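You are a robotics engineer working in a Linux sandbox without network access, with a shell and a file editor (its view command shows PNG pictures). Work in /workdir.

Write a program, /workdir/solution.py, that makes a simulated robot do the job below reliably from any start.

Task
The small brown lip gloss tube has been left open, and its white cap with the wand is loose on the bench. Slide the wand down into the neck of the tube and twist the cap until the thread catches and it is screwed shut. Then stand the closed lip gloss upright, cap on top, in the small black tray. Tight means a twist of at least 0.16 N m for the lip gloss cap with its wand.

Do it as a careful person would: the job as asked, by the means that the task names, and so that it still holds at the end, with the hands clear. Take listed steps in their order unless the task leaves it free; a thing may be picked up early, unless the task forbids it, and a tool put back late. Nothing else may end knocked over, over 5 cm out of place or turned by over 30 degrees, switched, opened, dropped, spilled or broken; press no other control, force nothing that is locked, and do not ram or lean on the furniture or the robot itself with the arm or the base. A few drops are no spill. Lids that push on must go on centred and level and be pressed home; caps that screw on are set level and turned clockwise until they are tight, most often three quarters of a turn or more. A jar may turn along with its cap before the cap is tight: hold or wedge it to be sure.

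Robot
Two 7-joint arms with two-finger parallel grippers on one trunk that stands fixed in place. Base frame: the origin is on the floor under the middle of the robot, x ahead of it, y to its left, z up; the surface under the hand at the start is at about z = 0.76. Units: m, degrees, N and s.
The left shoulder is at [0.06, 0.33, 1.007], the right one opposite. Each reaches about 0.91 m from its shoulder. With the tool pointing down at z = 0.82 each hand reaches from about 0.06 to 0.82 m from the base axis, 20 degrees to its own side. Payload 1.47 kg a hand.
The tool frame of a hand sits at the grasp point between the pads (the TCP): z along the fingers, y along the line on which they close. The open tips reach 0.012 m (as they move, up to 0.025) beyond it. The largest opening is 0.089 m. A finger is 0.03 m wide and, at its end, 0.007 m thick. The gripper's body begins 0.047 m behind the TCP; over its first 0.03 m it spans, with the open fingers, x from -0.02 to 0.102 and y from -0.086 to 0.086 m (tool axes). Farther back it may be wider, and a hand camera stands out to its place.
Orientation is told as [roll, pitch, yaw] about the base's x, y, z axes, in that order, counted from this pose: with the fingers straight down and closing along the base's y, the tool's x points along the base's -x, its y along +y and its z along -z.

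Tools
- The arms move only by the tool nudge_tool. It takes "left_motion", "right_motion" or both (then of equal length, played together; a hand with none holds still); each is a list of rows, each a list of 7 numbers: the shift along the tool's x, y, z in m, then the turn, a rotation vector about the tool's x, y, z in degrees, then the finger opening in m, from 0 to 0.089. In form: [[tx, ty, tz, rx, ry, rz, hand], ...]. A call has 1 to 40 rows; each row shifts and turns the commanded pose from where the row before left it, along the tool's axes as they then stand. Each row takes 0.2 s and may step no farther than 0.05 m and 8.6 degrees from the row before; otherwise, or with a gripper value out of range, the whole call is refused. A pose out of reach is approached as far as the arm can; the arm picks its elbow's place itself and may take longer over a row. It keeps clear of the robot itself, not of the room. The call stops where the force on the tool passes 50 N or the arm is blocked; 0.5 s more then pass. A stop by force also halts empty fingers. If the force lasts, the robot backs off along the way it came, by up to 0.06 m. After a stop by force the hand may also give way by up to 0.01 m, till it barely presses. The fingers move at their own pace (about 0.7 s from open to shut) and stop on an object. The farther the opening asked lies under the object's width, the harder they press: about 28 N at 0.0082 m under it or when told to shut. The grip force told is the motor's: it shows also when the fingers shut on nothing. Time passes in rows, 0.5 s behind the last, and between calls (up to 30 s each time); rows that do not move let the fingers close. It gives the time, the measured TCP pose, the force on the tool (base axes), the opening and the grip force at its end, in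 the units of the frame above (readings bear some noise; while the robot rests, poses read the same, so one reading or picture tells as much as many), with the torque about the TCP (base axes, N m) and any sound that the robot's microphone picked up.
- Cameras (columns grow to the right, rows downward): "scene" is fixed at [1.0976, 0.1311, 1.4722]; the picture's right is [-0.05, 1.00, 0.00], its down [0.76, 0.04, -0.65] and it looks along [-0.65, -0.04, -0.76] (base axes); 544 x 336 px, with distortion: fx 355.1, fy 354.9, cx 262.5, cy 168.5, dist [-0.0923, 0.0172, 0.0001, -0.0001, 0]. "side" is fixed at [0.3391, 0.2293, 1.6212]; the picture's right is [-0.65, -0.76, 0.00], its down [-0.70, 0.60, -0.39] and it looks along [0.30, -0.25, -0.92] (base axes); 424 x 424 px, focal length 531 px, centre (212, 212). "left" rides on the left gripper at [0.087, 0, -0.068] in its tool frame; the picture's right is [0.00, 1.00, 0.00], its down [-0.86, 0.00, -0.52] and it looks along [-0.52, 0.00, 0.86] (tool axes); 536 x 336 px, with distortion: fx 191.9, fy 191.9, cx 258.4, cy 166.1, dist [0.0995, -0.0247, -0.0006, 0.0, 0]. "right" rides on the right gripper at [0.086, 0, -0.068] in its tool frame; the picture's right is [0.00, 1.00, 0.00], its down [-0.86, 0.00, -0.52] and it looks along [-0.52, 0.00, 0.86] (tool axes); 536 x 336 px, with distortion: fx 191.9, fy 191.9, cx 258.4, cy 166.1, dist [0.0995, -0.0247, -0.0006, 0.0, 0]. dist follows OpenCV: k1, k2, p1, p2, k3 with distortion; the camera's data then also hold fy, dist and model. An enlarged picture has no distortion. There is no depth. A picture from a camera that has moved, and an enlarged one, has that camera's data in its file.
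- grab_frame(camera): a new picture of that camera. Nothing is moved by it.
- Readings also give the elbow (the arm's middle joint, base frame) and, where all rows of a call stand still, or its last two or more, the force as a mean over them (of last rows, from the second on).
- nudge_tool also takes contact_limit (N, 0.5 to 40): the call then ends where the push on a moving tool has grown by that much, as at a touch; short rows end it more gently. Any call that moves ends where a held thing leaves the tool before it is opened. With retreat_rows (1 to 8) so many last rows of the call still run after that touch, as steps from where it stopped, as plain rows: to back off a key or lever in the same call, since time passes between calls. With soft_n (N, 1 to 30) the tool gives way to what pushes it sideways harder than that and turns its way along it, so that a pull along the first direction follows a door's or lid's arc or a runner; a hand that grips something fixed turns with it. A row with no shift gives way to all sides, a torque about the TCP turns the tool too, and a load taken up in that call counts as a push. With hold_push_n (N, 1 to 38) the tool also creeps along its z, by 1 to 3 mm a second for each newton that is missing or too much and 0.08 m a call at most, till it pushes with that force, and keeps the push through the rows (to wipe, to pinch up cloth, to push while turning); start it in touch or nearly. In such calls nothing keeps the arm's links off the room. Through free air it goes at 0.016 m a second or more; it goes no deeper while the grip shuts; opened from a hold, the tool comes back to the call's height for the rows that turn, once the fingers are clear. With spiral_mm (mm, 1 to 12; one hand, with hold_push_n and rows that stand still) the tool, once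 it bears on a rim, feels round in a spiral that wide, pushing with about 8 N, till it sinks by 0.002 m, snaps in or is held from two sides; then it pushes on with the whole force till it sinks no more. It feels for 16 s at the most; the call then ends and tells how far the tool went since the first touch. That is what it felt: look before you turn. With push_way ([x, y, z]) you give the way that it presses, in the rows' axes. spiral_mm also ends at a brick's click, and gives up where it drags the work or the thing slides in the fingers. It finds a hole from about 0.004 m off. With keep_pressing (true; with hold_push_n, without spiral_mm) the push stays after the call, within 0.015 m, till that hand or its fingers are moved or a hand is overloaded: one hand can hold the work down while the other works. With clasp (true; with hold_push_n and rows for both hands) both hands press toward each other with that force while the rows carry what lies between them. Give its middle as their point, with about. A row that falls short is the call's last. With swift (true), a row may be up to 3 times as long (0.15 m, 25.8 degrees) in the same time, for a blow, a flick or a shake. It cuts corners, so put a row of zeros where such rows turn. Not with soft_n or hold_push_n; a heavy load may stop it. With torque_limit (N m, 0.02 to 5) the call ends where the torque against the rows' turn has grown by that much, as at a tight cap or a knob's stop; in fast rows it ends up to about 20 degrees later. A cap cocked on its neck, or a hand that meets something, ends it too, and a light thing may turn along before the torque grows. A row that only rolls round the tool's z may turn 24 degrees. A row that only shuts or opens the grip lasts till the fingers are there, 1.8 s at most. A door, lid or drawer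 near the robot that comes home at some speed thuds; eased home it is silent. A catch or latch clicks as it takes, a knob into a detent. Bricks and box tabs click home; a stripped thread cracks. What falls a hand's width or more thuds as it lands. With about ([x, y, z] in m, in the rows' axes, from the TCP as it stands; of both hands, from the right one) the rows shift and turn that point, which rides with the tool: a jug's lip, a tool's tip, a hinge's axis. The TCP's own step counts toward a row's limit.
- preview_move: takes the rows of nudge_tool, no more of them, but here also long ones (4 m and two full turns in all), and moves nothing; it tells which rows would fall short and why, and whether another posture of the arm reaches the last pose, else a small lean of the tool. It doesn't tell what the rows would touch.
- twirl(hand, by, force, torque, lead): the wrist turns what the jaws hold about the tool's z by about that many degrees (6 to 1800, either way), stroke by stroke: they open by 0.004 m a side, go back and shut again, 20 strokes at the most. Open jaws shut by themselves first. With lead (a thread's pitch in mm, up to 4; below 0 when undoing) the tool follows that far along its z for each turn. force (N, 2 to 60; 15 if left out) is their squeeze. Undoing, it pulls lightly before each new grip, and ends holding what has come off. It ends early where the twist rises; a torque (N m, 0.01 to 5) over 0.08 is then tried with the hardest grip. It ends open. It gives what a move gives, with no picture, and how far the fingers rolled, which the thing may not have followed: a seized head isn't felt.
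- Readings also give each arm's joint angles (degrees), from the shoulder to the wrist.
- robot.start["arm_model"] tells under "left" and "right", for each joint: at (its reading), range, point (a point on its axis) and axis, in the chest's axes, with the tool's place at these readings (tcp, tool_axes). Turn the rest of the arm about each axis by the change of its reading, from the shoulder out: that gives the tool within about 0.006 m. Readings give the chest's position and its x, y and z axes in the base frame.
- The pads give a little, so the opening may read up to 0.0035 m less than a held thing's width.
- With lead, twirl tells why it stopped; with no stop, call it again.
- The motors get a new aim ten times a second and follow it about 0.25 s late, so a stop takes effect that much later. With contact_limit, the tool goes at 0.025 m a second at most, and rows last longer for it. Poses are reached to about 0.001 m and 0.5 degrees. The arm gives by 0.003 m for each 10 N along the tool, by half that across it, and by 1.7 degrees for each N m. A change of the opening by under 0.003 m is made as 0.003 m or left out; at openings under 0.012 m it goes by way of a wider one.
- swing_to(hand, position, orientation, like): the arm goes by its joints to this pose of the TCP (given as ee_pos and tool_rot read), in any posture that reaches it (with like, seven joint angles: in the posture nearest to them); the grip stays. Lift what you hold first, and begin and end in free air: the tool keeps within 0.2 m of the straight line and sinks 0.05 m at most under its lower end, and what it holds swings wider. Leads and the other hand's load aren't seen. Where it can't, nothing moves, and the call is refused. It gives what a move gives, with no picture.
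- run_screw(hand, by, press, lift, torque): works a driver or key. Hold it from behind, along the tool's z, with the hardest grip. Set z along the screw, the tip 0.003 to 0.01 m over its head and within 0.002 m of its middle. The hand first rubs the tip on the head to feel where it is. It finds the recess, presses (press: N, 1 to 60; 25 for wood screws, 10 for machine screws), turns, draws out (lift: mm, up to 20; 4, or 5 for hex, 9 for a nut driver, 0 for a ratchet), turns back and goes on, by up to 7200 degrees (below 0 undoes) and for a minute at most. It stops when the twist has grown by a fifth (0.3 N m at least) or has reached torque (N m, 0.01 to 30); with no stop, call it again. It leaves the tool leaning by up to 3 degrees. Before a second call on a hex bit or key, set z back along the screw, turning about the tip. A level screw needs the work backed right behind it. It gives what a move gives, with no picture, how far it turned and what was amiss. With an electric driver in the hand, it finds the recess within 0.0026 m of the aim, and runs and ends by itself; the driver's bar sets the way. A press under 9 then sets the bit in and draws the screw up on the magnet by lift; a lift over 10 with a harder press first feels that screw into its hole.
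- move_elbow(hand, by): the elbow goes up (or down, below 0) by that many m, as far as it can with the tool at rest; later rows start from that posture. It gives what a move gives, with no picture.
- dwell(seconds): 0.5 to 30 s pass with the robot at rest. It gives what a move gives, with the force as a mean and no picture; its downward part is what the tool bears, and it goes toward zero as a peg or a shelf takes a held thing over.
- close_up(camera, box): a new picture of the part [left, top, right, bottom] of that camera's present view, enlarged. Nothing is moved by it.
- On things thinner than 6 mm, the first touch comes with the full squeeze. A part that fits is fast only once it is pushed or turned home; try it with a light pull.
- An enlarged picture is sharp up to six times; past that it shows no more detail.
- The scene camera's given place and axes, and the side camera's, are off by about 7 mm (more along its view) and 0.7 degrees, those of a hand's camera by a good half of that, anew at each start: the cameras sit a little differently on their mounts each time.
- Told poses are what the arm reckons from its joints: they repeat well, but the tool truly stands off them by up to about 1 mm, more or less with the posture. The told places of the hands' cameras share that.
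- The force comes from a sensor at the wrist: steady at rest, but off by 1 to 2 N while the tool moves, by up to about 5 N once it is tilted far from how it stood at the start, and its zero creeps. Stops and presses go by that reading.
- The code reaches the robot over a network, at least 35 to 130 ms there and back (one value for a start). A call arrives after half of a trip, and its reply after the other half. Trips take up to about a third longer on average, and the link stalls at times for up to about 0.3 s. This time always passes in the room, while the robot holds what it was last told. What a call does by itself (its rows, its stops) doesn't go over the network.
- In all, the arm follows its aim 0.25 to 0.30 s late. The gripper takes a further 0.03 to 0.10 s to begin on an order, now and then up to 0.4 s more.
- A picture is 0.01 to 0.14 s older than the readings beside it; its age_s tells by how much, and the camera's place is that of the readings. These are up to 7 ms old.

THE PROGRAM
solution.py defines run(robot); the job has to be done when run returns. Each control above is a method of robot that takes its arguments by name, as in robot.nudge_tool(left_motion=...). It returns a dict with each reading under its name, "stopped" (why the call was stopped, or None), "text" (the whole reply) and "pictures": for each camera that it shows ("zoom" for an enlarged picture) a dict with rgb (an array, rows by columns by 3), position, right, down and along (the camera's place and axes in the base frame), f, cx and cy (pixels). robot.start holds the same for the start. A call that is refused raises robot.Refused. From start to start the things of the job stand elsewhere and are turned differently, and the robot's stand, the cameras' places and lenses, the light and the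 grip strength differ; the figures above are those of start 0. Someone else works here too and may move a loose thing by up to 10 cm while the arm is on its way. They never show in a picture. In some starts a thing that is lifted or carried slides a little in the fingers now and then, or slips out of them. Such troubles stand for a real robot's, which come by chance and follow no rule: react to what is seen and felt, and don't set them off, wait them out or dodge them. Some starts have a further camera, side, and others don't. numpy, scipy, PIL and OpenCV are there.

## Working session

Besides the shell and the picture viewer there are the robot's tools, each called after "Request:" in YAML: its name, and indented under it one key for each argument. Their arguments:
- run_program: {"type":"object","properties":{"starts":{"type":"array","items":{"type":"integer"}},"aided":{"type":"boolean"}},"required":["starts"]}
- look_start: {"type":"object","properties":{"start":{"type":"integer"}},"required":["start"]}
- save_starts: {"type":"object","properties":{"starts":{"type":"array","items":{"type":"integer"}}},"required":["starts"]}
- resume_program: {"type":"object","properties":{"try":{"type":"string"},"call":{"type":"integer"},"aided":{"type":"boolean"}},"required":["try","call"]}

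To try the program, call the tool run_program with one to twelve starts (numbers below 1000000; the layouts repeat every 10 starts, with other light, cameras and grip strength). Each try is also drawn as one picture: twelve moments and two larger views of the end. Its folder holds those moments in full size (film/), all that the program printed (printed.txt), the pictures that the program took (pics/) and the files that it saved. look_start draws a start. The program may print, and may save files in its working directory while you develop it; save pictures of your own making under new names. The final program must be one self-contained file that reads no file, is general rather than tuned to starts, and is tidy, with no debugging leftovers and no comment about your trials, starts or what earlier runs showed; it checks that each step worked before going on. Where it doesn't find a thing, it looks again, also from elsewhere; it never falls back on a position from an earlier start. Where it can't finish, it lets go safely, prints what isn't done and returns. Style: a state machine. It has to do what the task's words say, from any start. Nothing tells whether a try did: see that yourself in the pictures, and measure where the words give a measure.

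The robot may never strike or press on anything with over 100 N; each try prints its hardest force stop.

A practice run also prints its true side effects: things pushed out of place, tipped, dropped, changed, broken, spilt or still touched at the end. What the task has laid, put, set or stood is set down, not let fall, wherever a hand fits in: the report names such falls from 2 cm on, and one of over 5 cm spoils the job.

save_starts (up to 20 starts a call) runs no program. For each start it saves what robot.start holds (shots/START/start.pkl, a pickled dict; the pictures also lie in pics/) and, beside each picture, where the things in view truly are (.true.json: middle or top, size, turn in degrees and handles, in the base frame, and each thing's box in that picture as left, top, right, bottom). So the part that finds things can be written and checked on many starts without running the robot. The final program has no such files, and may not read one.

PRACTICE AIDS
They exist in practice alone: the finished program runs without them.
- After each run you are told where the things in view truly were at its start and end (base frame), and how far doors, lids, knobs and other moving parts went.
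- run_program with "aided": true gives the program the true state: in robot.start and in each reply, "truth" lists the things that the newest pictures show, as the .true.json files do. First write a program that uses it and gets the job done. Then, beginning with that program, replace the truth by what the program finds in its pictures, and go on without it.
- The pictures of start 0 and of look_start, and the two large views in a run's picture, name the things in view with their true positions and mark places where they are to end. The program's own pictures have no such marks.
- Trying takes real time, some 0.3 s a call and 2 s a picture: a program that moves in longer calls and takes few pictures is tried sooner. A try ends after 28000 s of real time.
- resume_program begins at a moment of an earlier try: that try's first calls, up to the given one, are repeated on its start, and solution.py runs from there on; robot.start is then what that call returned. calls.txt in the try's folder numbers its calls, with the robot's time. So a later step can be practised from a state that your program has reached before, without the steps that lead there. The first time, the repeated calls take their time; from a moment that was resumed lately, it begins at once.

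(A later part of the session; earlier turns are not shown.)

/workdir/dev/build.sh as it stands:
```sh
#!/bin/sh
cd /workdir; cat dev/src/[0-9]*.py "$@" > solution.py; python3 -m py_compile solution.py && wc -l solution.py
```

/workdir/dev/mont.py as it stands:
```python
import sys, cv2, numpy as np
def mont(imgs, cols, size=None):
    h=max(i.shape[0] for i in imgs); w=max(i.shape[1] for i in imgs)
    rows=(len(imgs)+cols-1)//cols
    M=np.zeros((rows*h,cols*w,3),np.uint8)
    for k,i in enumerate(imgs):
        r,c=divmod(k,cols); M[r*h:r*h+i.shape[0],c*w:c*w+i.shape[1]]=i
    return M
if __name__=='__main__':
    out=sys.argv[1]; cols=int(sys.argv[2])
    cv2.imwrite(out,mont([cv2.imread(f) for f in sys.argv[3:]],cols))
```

View /workdir/runs/057_start160/film.png

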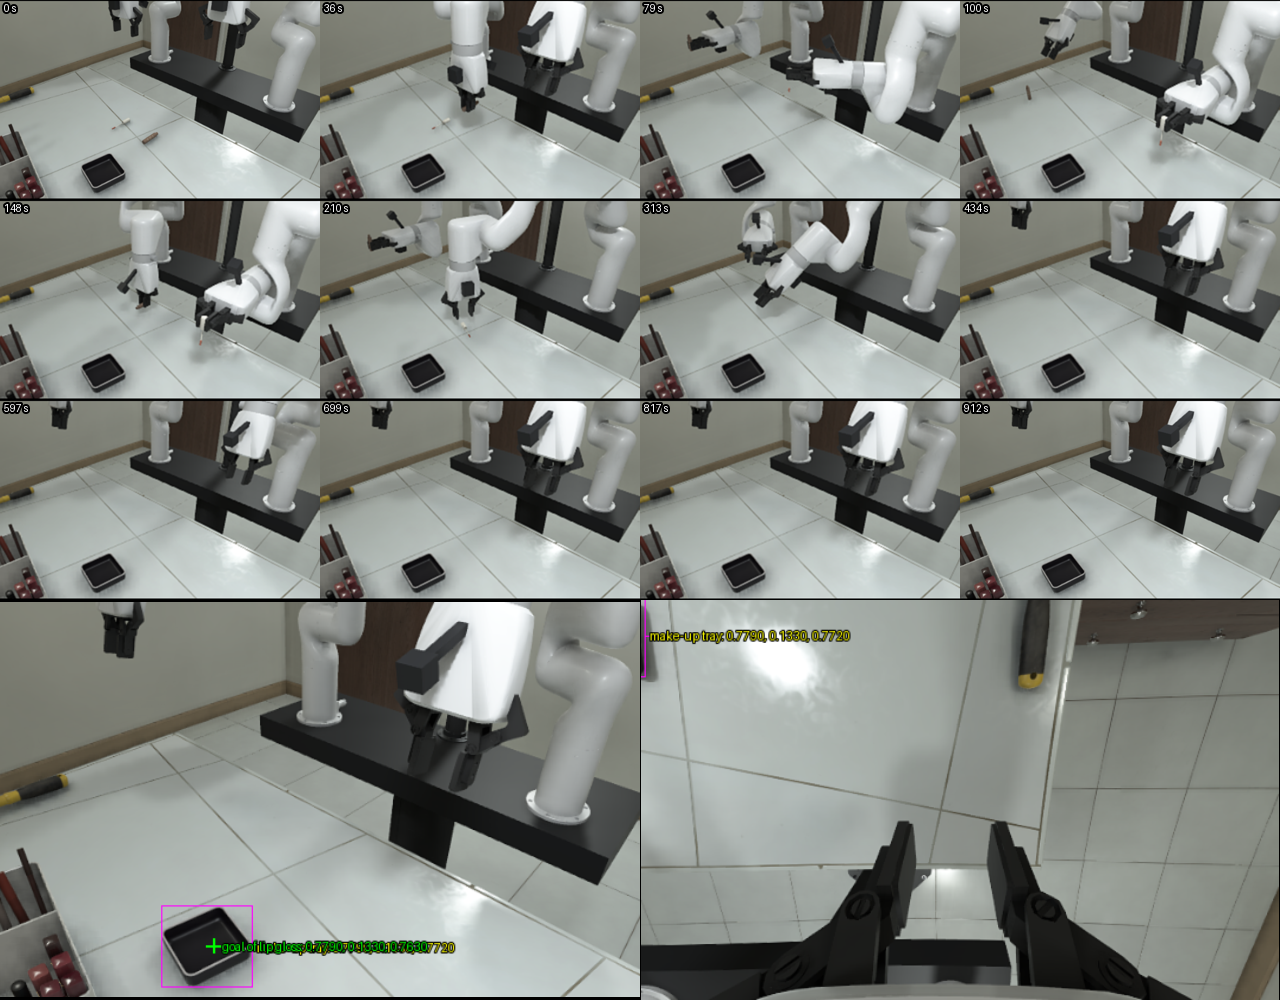

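```bash
cd /workdir && grep -n twirl runs/057_start160/calls.txt; n=$(grep twirl runs/057_start160/calls.txt | tail -1 | cut -d' ' -f1); sed -n "$((n-2)),$((n+45))p" runs/057_start160/calls.txt | tr '\n' ';'; echo; ls runs/057_start160/pics/*.png | xargs -n1 basename | tr '\n' ' ' | cut -c1-2500; cat dev/pm.py; ls runs/057_start160/film; for s in 271 382 493 504 615 726 837 948 1059; do echo $s $(grep -c twirl runs/057_start$s/calls.txt); done
```

```text
273:273 297.2 s twirl
271 261.2 s nudge_tool;272 262.1 s nudge_tool;273 297.2 s twirl;274 298.3 s nudge_tool;275 298.3 s close_up;276 299.4 s nudge_tool;277 301.5 s nudge_tool;278 302.4 s nudge_tool;279 303.6 s nudge_tool;280 304.8 s nudge_tool;281 306.0 s nudge_tool;282 307.2 s nudge_tool;283 308.2 s nudge_tool;284 309.5 s nudge_tool;285 309.5 s close_up;286 311.0 s nudge_tool;287 312.2 s nudge_tool;288 313.4 s nudge_tool;289 314.4 s nudge_tool;290 318.1 s nudge_tool;291 318.9 s nudge_tool;292 320.2 s swing_to;293 321.1 s nudge_tool;294 322.5 s nudge_tool;295 325.5 s nudge_tool;296 326.3 s nudge_tool;297 327.2 s swing_to;298 328.0 s nudge_tool;299 328.9 s nudge_tool;300 329.7 s nudge_tool;301 329.7 s close_up;302 329.8 s close_up;303 330.1 s close_up;304 330.4 s close_up;305 330.6 s close_up;306 330.9 s close_up;307 331.1 s close_up;308 331.3 s close_up;309 331.6 s close_up;310 331.8 s close_up;311 332.1 s close_up;312 332.3 s close_up;313 332.6 s close_up;314 332.9 s close_up;315 333.1 s close_up;316 333.4 s close_up;317 333.7 s close_up;318 333.9 s close_up;
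000_left.png 000_right.png 000_scene.png 000_side.png 007_zoom.png 008_zoom.png 009_zoom.png 010_zoom.png 011_zoom.png 012_zoom.png 013_zoom.png 014_zoom.png 015_zoom.png 016_zoom.png 017_zoom.png 018_zoom.png 019_zoom.png 020_zoom.png 021_zoom.png 022_zoom.png 023_zoom.png 024_zoom.png 025_zoom.png 026_zoom.png 027_zoom.png 028_zoom.png 031_zoom.png 033_zoom.png 034_zoom.png 035_zoom.png 036_zoom.png 042_zoom.png 044_zoom.png 045_zoom.png 049_zoom.png 059_zoom.png 060_zoom.png 061_zoom.png 062_zoom.png 063_zoom.png 064_zoom.png 065_zoom.png 066_zoom.png 067_zoom.png 068_zoom.png 069_zoom.png 070_zoom.png 071_zoom.png 078_zoom.png 080_zoom.png 081_zoom.png 086_zoom.png 1000_zoom.png 1001_zoom.png 1002_zoom.png 1003_zoom.png 1004_zoom.png 1005_zoom.png 1006_zoom.png 1007_zoom.png 1008_zoom.png 1012_zoom.png 1013_zoom.png 1014_zoom.png 1015_zoom.png 1016_zoom.png 1017_zoom.png 1018_zoom.png 1019_zoom.png 1020_zoom.png 1021_zoom.png 1025_zoom.png 1026_zoom.png 1027_zoom.png 1028_zoom.png 1029_zoom.png 1030_zoom.png 1031_zoom.png 1032_zoom.png 1033_zoom.png 1034_zoom.png 1039_zoom.png 1040_zoom.png 1041_zoom.png 1042_zoom.png 1043_zoom.png 1044_zoom.png 1045_zoom.png 1046_zoom.png 1047_zoom.png 1048_zoom.png 1052_zoom.png 1053_zoom.png 1054_zoom.png 1055_zoom.png 1056_zoom.png 1057_zoom.png 1058_zoom.png 1059_zoom.png 105_zoom.png 1060_zoom.png 1061_zoom.png 106_zoom.png 1071_zoom.png 1072_zoom.png 1073_zoom.png 1074_zoom.png 1075_zoom.png 1076_zoom.png 1077_zoom.png 1078_zoom.png 1079_zoom.png 107_zoom.png 1080_zoom.png 1081_zoom.png 1082_zoom.png 1083_zoom.png 1084_zoom.png 1085_zoom.png 1086_zoom.png 1087_zoom.png 1088_zoom.png 1089_zoom.png 108_zoom.png 1090_zoom.png 1091_zoom.png 1092_zoom.png 1093_zoom.png 1094_zoom.png 1095_zoom.png 1096_zoom.png 1097_zoom.png 1098_zoom.png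 1099_zoom.png 109_zoom.png 1100_zoom.png 1101_zoom.png 1102_zoom.png 1103_zoom.png 1104_zoom.png 1105_zoom.png 1106_zoom.png 1107_zoom.png 1108_zoom.png 1109_zoom.png 110_zoom.png 1110_zoom.png 1111_zoom.png 1115_zoom.png 1116_zoom.png 1117_zoom.png 1118_zoom.png 1119_zoom.png 111_zoom.png 1120_zoom.png 1121_zoom.png 1122_zoom.png 1123_zoom.png 1124_zoom.png 1128_zoom.png 1129_zoom.png 112_zoom.png 1130_zoom.png 1131_zoom.png 1132_zoom.png 1133_zoom.png 1134_zoom.png 1135_zoom.png 1136_zoom.png 1137_zoom.png 113_zoom.png 1141_zoom.png 1142_zoom.png 1143_zoom.png 1144_zoom.png 1145_zoom.png 1146_zoom.png 1147_zoom.png 1148_zoom.png 1149_zoom.png 114_zoom.png 1150_zoom.png 1154_zoom.pn
import sys,cv2,numpy as np
sys.path.insert(0,'dev')
from mont import mont
ims=[]
for a in sys.argv[3:]:
    d,idx=a.split(':')
    for i in idx.split(','):
        im=cv2.imread(f'runs/{d}/pics/{int(i):03d}_zoom.png'); s=float(sys.argv[2])*336/im.shape[0]
        im=cv2.resize(im,None,fx=s,fy=s,interpolation=cv2.INTER_AREA); cv2.putText(im,f'{d[-7:]} {i}',(4,14),0,0.45,(0,0,255),1); ims.append(im)
cv2.imwrite('dev/m.png',mont(ims,int(sys.argv[1])))
00_0s.png
01_36s.png
02_79s.png
03_100s.png
04_148s.png
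05_210s.png
06_313s.png
07_434s.png
08_597s.png
09_699s.png
10_817s.png
11_912s.png
271 1
382 1
493 1
504 1
615 2
726 1
837 1
948 1
1059 1
```

```bash
cd /workdir && cat > dev/probe3.py <<'EOF'


def run(robot):
    s=robot.start
    print({k:s[k] for k in ('time_s','left_ee_pos','left_tool_rot','left_width','right_ee_pos','right_tool_rot','stopped')}, s['text'][:300])
    for i in range(25):
        r=robot.grab_frame(camera='side' if i%2 else 'scene')
        print(r.get('time_s'),[(t['centre'],t['yaw'],t.get('tilt')) for t in r.get('truth') or [] if t['name']=='lip gloss'])
        if i>8: robot.dwell(seconds=0.5)
EOF
dev/build.sh dev/probe3.py
```

```text
1273 solution.py
```

Request:
resume_program:
  try: "057_start160"
  call: 287
  aided: true

```text
start 160: the program ran to its end; ended at 331 s after 41 calls; force stops 0; side effects: none; picture: runs/058_start160/film.png
truly, at the start (base frame, m): lip gloss middle [0.59, 0.12, 0.767], turned -90.0 degrees; black make-up tray top [0.779, 0.133, 0.763], turned -101.0 degrees; lip gloss cap with its wand middle [0.609, 0.0, 0.767], turned -90.0 degrees
truly, at the end (base frame, m): lip gloss middle [0.149, 0.159, 0.053], turned 55.0 degrees; black make-up tray top [0.779, 0.133, 0.763], turned -101.0 degrees; make-up tray middle [0.779, 0.133, 0.772], turned -101.0 degrees; eye pencil middle [0.919, -0.018, 0.835], turned -89.0 degrees; slim lipstick cap middle [0.936, 0.057, 0.828], turned 170.0 degrees; lip crayon middle [0.944, -0.017, 0.827], turned -91.0 degrees; lipstick cap middle [0.937, 0.081, 0.816], turned 172.0 degrees; lipstick middle [0.937, 0.081, 0.794], turned 172.0 degrees; lipstick cap middle [0.938, 0.106, 0.806], turned 174.0 degrees; blusher brush middle [0.964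, -0.021, 0.833], turned -89.0 degrees; lipstick cap middle [0.963, 0.077, 0.814], turned 176.0 degrees; lipstick cap middle [0.962, 0.102, 0.808], turned 169.0 degrees; lipstick middle [0.963, 0.077, 0.793], turned 176.0 degrees; liner brush middle [0.995, -0.034, 0.847], turned -89.0 degrees; mini mascara cap with its wand middle [0.987, 0.074, 0.796], turned 172.0 degrees; mini mascara middle [0.987, 0.074, 0.784], turned 172.0 degrees
{'time_s': 312.2, 'left_ee_pos': [0.5964, 0.0046, 0.8743], 'left_tool_rot': [0.0, 44.9, 148.8], 'left_width': 0.04, 'right_ee_pos': [0.5423, -0.082, 0.9696], 'right_tool_rot': [0.5, 78.1, -135.6], 'stopped': None} time_s: 312.2
left_ee_pos: [0.5964, 0.0046, 0.8743]
left_tool_rot: [0.0, 44.9, 148.8]
left_wrist_force: [-0.1, -0.2, 0.1]
left_mean force: [-0.09, -0.17, 0.13]
left_wrist_torque: [0.02, 0.01, 0.02]
left_width: 0.04
left_gripper_force: 0.1
left_joint angles: [29.9, 23.2, 2.5, 127.3, 5.2, -15.5, -5.0]
None [([0.149, 0.159, 0.053], 55.0, 90)]
None [([0.149, 0.159, 0.053], 55.0, 90)]
None [([0.149, 0.159, 0.053], 55.0, 90)]
None [([0.149, 0.159, 0.053], 55.0, 90)]
None [([0.149, 0.159, 0.053], 55.0, 90)]
None [([0.149, 0.159, 0.053], 55.0, 90)]
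None [([0.149, 0.159, 0.053], 55.0, 90)]
None [([0.149, 0.159, 0.053], 55.0, 90)]
None [([0.149, 0.159, 0.053], 55.0, 90)]
None [([0.149, 0.159, 0.053], 55.0, 90)]
None [([0.149, 0.159, 0.053], 55.0, 90)]
None [([0.149, 0.159, 0.053], 55.0, 90)]
None [([0.149, 0.159, 0.053], 55.0, 90)]
None [([0.149, 0.159, 0.053], 55.0, 90)]
None [([0.149, 0.159, 0.053], 55.0, 90)]
None [([0.149, 0.159, 0.053], 55.0, 90)]
None [([0.149, 0.159, 0.053], 55.0, 90)]
None [([0.149, 0.159, 0.053], 55.0, 90)]
None [([0.149, 0.159, 0.053], 55.0, 90)]
None [([0.149, 0.159, 0.053], 55.0, 90)]
None [([0.149, 0.159, 0.053], 55.0, 90)]
None [([0.149, 0.159, 0.053], 55.0, 90)]
None [([0.149, 0.159, 0.053], 55.0, 90)]
None [([0.149, 0.159, 0.053], 55.0, 90)]
None [([0.149, 0.159, 0.053], 55.0, 90)]
```

```bash
cd /workdir && cat > dev/probe3.py <<'EOF'


def run(robot):
    s=robot.start
    def show(tag):
        for c in ('side','scene','right','left'):
            r=robot.grab_frame(camera=c); g=[(t['centre'],t['yaw'],t.get('tilt')) for t in r.get('truth') or [] if t['name']=='lip gloss']
            if g: break
        print(tag,c,g)
    show('start')
    r=robot.dwell(seconds=0.5); print({k:r[k] for k in ('time_s','left_ee_pos','left_width','right_ee_pos','right_width')})
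    for i in range(3): show(i)
EOF
dev/build.sh dev/probe3.py
```

```text
1276 solution.py
```

Request:
resume_program:
  try: "057_start160"
  call: 285
  aided: true

```text
start 160: the program ran to its end; ended at 311 s after 5 calls; force stops 0; side effects: lip gloss is still touched; lip gloss/cap is still touched; picture: runs/059_start160/film.png
truly, at the start (base frame, m): lip gloss middle [0.59, 0.12, 0.767], turned -90.0 degrees; black make-up tray top [0.779, 0.133, 0.763], turned -101.0 degrees; lip gloss cap with its wand middle [0.609, 0.0, 0.767], turned -90.0 degrees
truly, at the end (base frame, m): lip gloss middle [0.603, 0.0, 0.937], turned 102.0 degrees; black make-up tray top [0.779, 0.133, 0.763], turned -101.0 degrees; lip gloss cap with its wand middle [0.603, 0.0, 0.95], turned 65.0 degrees; make-up tray middle [0.779, 0.133, 0.772], turned -101.0 degrees; eye pencil middle [0.919, -0.018, 0.835], turned -89.0 degrees; slim lipstick cap middle [0.936, 0.057, 0.828], turned 170.0 degrees; lip crayon middle [0.944, -0.017, 0.827], turned -91.0 degrees; lipstick cap middle [0.937, 0.081, 0.816], turned 172.0 degrees; blusher brush middle [0.964, -0.021, 0.833], turned -89.0 degrees; lipstick cap middle [0.938, 0.106, 0.806], turned 174.0 degrees; lipstick middle [0.937, 0.081, 0.794], turned 172.0 degrees; lipstick cap middle [0.963, 0.077, 0.814], turned 176.0 degrees; lipstick cap middle [0.962, 0.102, 0.808], turned 169.0 degrees; lipstick middle [0.963, 0.077, 0.793], turned 176.0 degrees; liner brush middle [0.995, -0.034, 0.847], turned -89.0 degrees; mini mascara cap with its wand middle [0.987, 0.074, 0.796], turned 172.0 degrees
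start side [([0.603, 0.0, 0.937], 102.0, 0)]
{'time_s': 310.7, 'left_ee_pos': [0.5961, 0.004, 0.9763], 'left_width': 0.0132, 'right_ee_pos': [0.5425, -0.0819, 0.9698], 'right_width': 0.0852}
0 side [([0.603, 0.0, 0.937], 102.0, 0)]
1 side [([0.603, 0.0, 0.937], 102.0, 0)]
2 side [([0.603, 0.0, 0.937], 102.0, 0)]
```

Request:
resume_program:
  try: "057_start160"
  call: 286
  aided: true

```text
start 160: the program ran to its end; ended at 313 s after 5 calls; force stops 0; side effects: lip gloss is still touched; lip gloss/cap is still touched; picture: runs/060_start160/film.png
truly, at the start (base frame, m): lip gloss middle [0.59, 0.12, 0.767], turned -90.0 degrees; black make-up tray top [0.779, 0.133, 0.763], turned -101.0 degrees; lip gloss cap with its wand middle [0.609, 0.0, 0.767], turned -90.0 degrees
truly, at the end (base frame, m): lip gloss middle [0.603, 0.0, 0.83], turned 102.0 degrees; black make-up tray top [0.779, 0.133, 0.763], turned -101.0 degrees; lip gloss cap with its wand middle [0.603, 0.0, 0.843], turned 65.0 degrees; make-up tray middle [0.779, 0.133, 0.772], turned -101.0 degrees; eye pencil middle [0.919, -0.018, 0.835], turned -89.0 degrees; slim lipstick cap middle [0.936, 0.057, 0.828], turned 170.0 degrees; lip crayon middle [0.944, -0.017, 0.827], turned -91.0 degrees; lipstick cap middle [0.937, 0.081, 0.816], turned 172.0 degrees; lipstick middle [0.937, 0.081, 0.794], turned 172.0 degrees; lipstick cap middle [0.938, 0.106, 0.806], turned 174.0 degrees; blusher brush middle [0.964, -0.021, 0.833], turned -89.0 degrees; lipstick cap middle [0.963, 0.077, 0.814], turned 176.0 degrees; lipstick cap middle [0.962, 0.102, 0.808], turned 169.0 degrees; lipstick middle [0.963, 0.077, 0.793], turned 176.0 degrees; liner brush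 middle [0.995, -0.034, 0.847], turned -89.0 degrees; mini mascara cap with its wand middle [0.987, 0.074, 0.796], turned 172.0 degrees
start side [([0.602, 0.0, 0.83], 102.0, 0)]
{'time_s': 312.3, 'left_ee_pos': [0.5957, 0.0042, 0.8695], 'left_width': 0.0132, 'right_ee_pos': [0.5423, -0.082, 0.9697], 'right_width': 0.0852}
0 side [([0.603, 0.0, 0.83], 102.0, 0)]
1 side [([0.603, 0.0, 0.83], 102.0, 0)]
2 side [([0.603, 0.0, 0.83], 102.0, 0)]
```

```bash
cd /workdir && dev/build.sh && cmp solution.py dev/final_b.py && cmp solution.py runs/057_start1059/solution.py && echo "identical to the tested program"; grep -n -c "probe" solution.py; grep -n "#" solution.py | cut -c1-150; grep -l "not felt" runs/050_*/printed.txt runs/057_*/printed.txt; python3 - <<'EOF'
import cv2,glob,sys
sys.path.insert(0,'dev')
from mont import mont
ims=[]
for s in (160,271,382,493,504,615,726,837,948,1059):
    d=f'runs/057_start{s}'
    if s==160: f=sorted(glob.glob(d+'/film/*.png'))[-1]; fs=[f]
    else: fs=[sorted(glob.glob(d+'/pics/*_zoom.png'),key=lambda p:int(p.split('/')[-1].split('_')[0]))[-2]]
    for f in fs:
        im=cv2.resize(cv2.imread(f),(400,250),interpolation=cv2.INTER_AREA); cv2.putText(im,str(s),(4,18),0,0.6,(0,0,255),2); ims.append(im)
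cv2.imwrite('dev/m.png',mont(ims,4))
EOF
```

```text
1264 solution.py
identical to the tested program
0
19:FINGER_TIP = 0.0235   # how far the nearly shut fingers reach beyond the TCP
20:ARM_LENGTH, WRIST_BACK, WRIST_ASIDE = 0.64, 0.247, 0.076   # the length leaves the elbow a little bent
36:# ---------------------------------------------------------------- geometry
121:# ------------------------------------------------------------------ shapes
123:# A round part: its ends and radius, the colour measure that shows it and the least contrast it has.
142:# Straight pieces of a finger's outline at the pick opening, in mm: tool x, y from the pad's face, tool z.
155:# ------------------------------------------------------------------ vision
220:# Points of an outline in a picture, with their outward directions, and how that part is told from its surroundings.
289:FIXED = 0.00001   # the span of a length that a fit is to leave as it is
471:# -------------------------------------------------------------------- arms
699:# --------------------------------------------------------------------- job
701:WORK = np.array([0.6, 0.0, 0.91])   # where the tube's foot is held while it is closed, well in from the bench's edge
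702:HOLDER_AZIMUTH, CAPPER_AZIMUTH, BESIDE_AZIMUTH = 55.0, 50.0, 72.0   # all turned toward the other arm
709:THREAD_START = SHOULDER + 0.003   # the height of the cap's rim when it sits on the neck, not yet turned
710:TIGHT, FIRM = 0.16, 0.2   # the twist that is asked, and the one aimed at
721:        self.cap = "off"   # then "on" the neck, perhaps "askew", and at last "tight"
724:        self.retries = 0   # how often in a row the present state has failed
757:    # States
948:    # Moving about
986:    # Finding things
1063:    # Taking things up and laying them down
1191:    # Measuring what is held
```

View /workdir/dev/m.png

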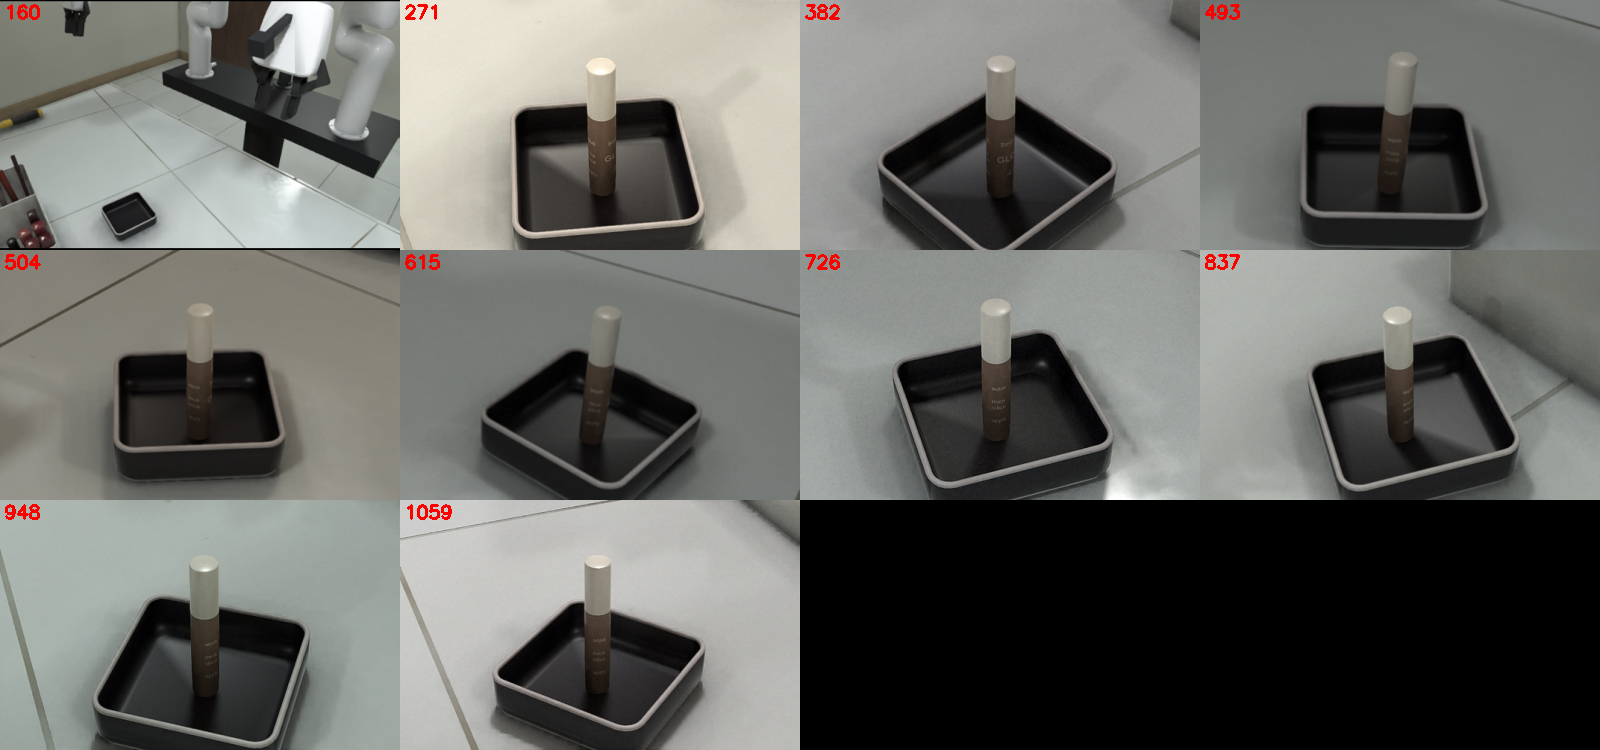

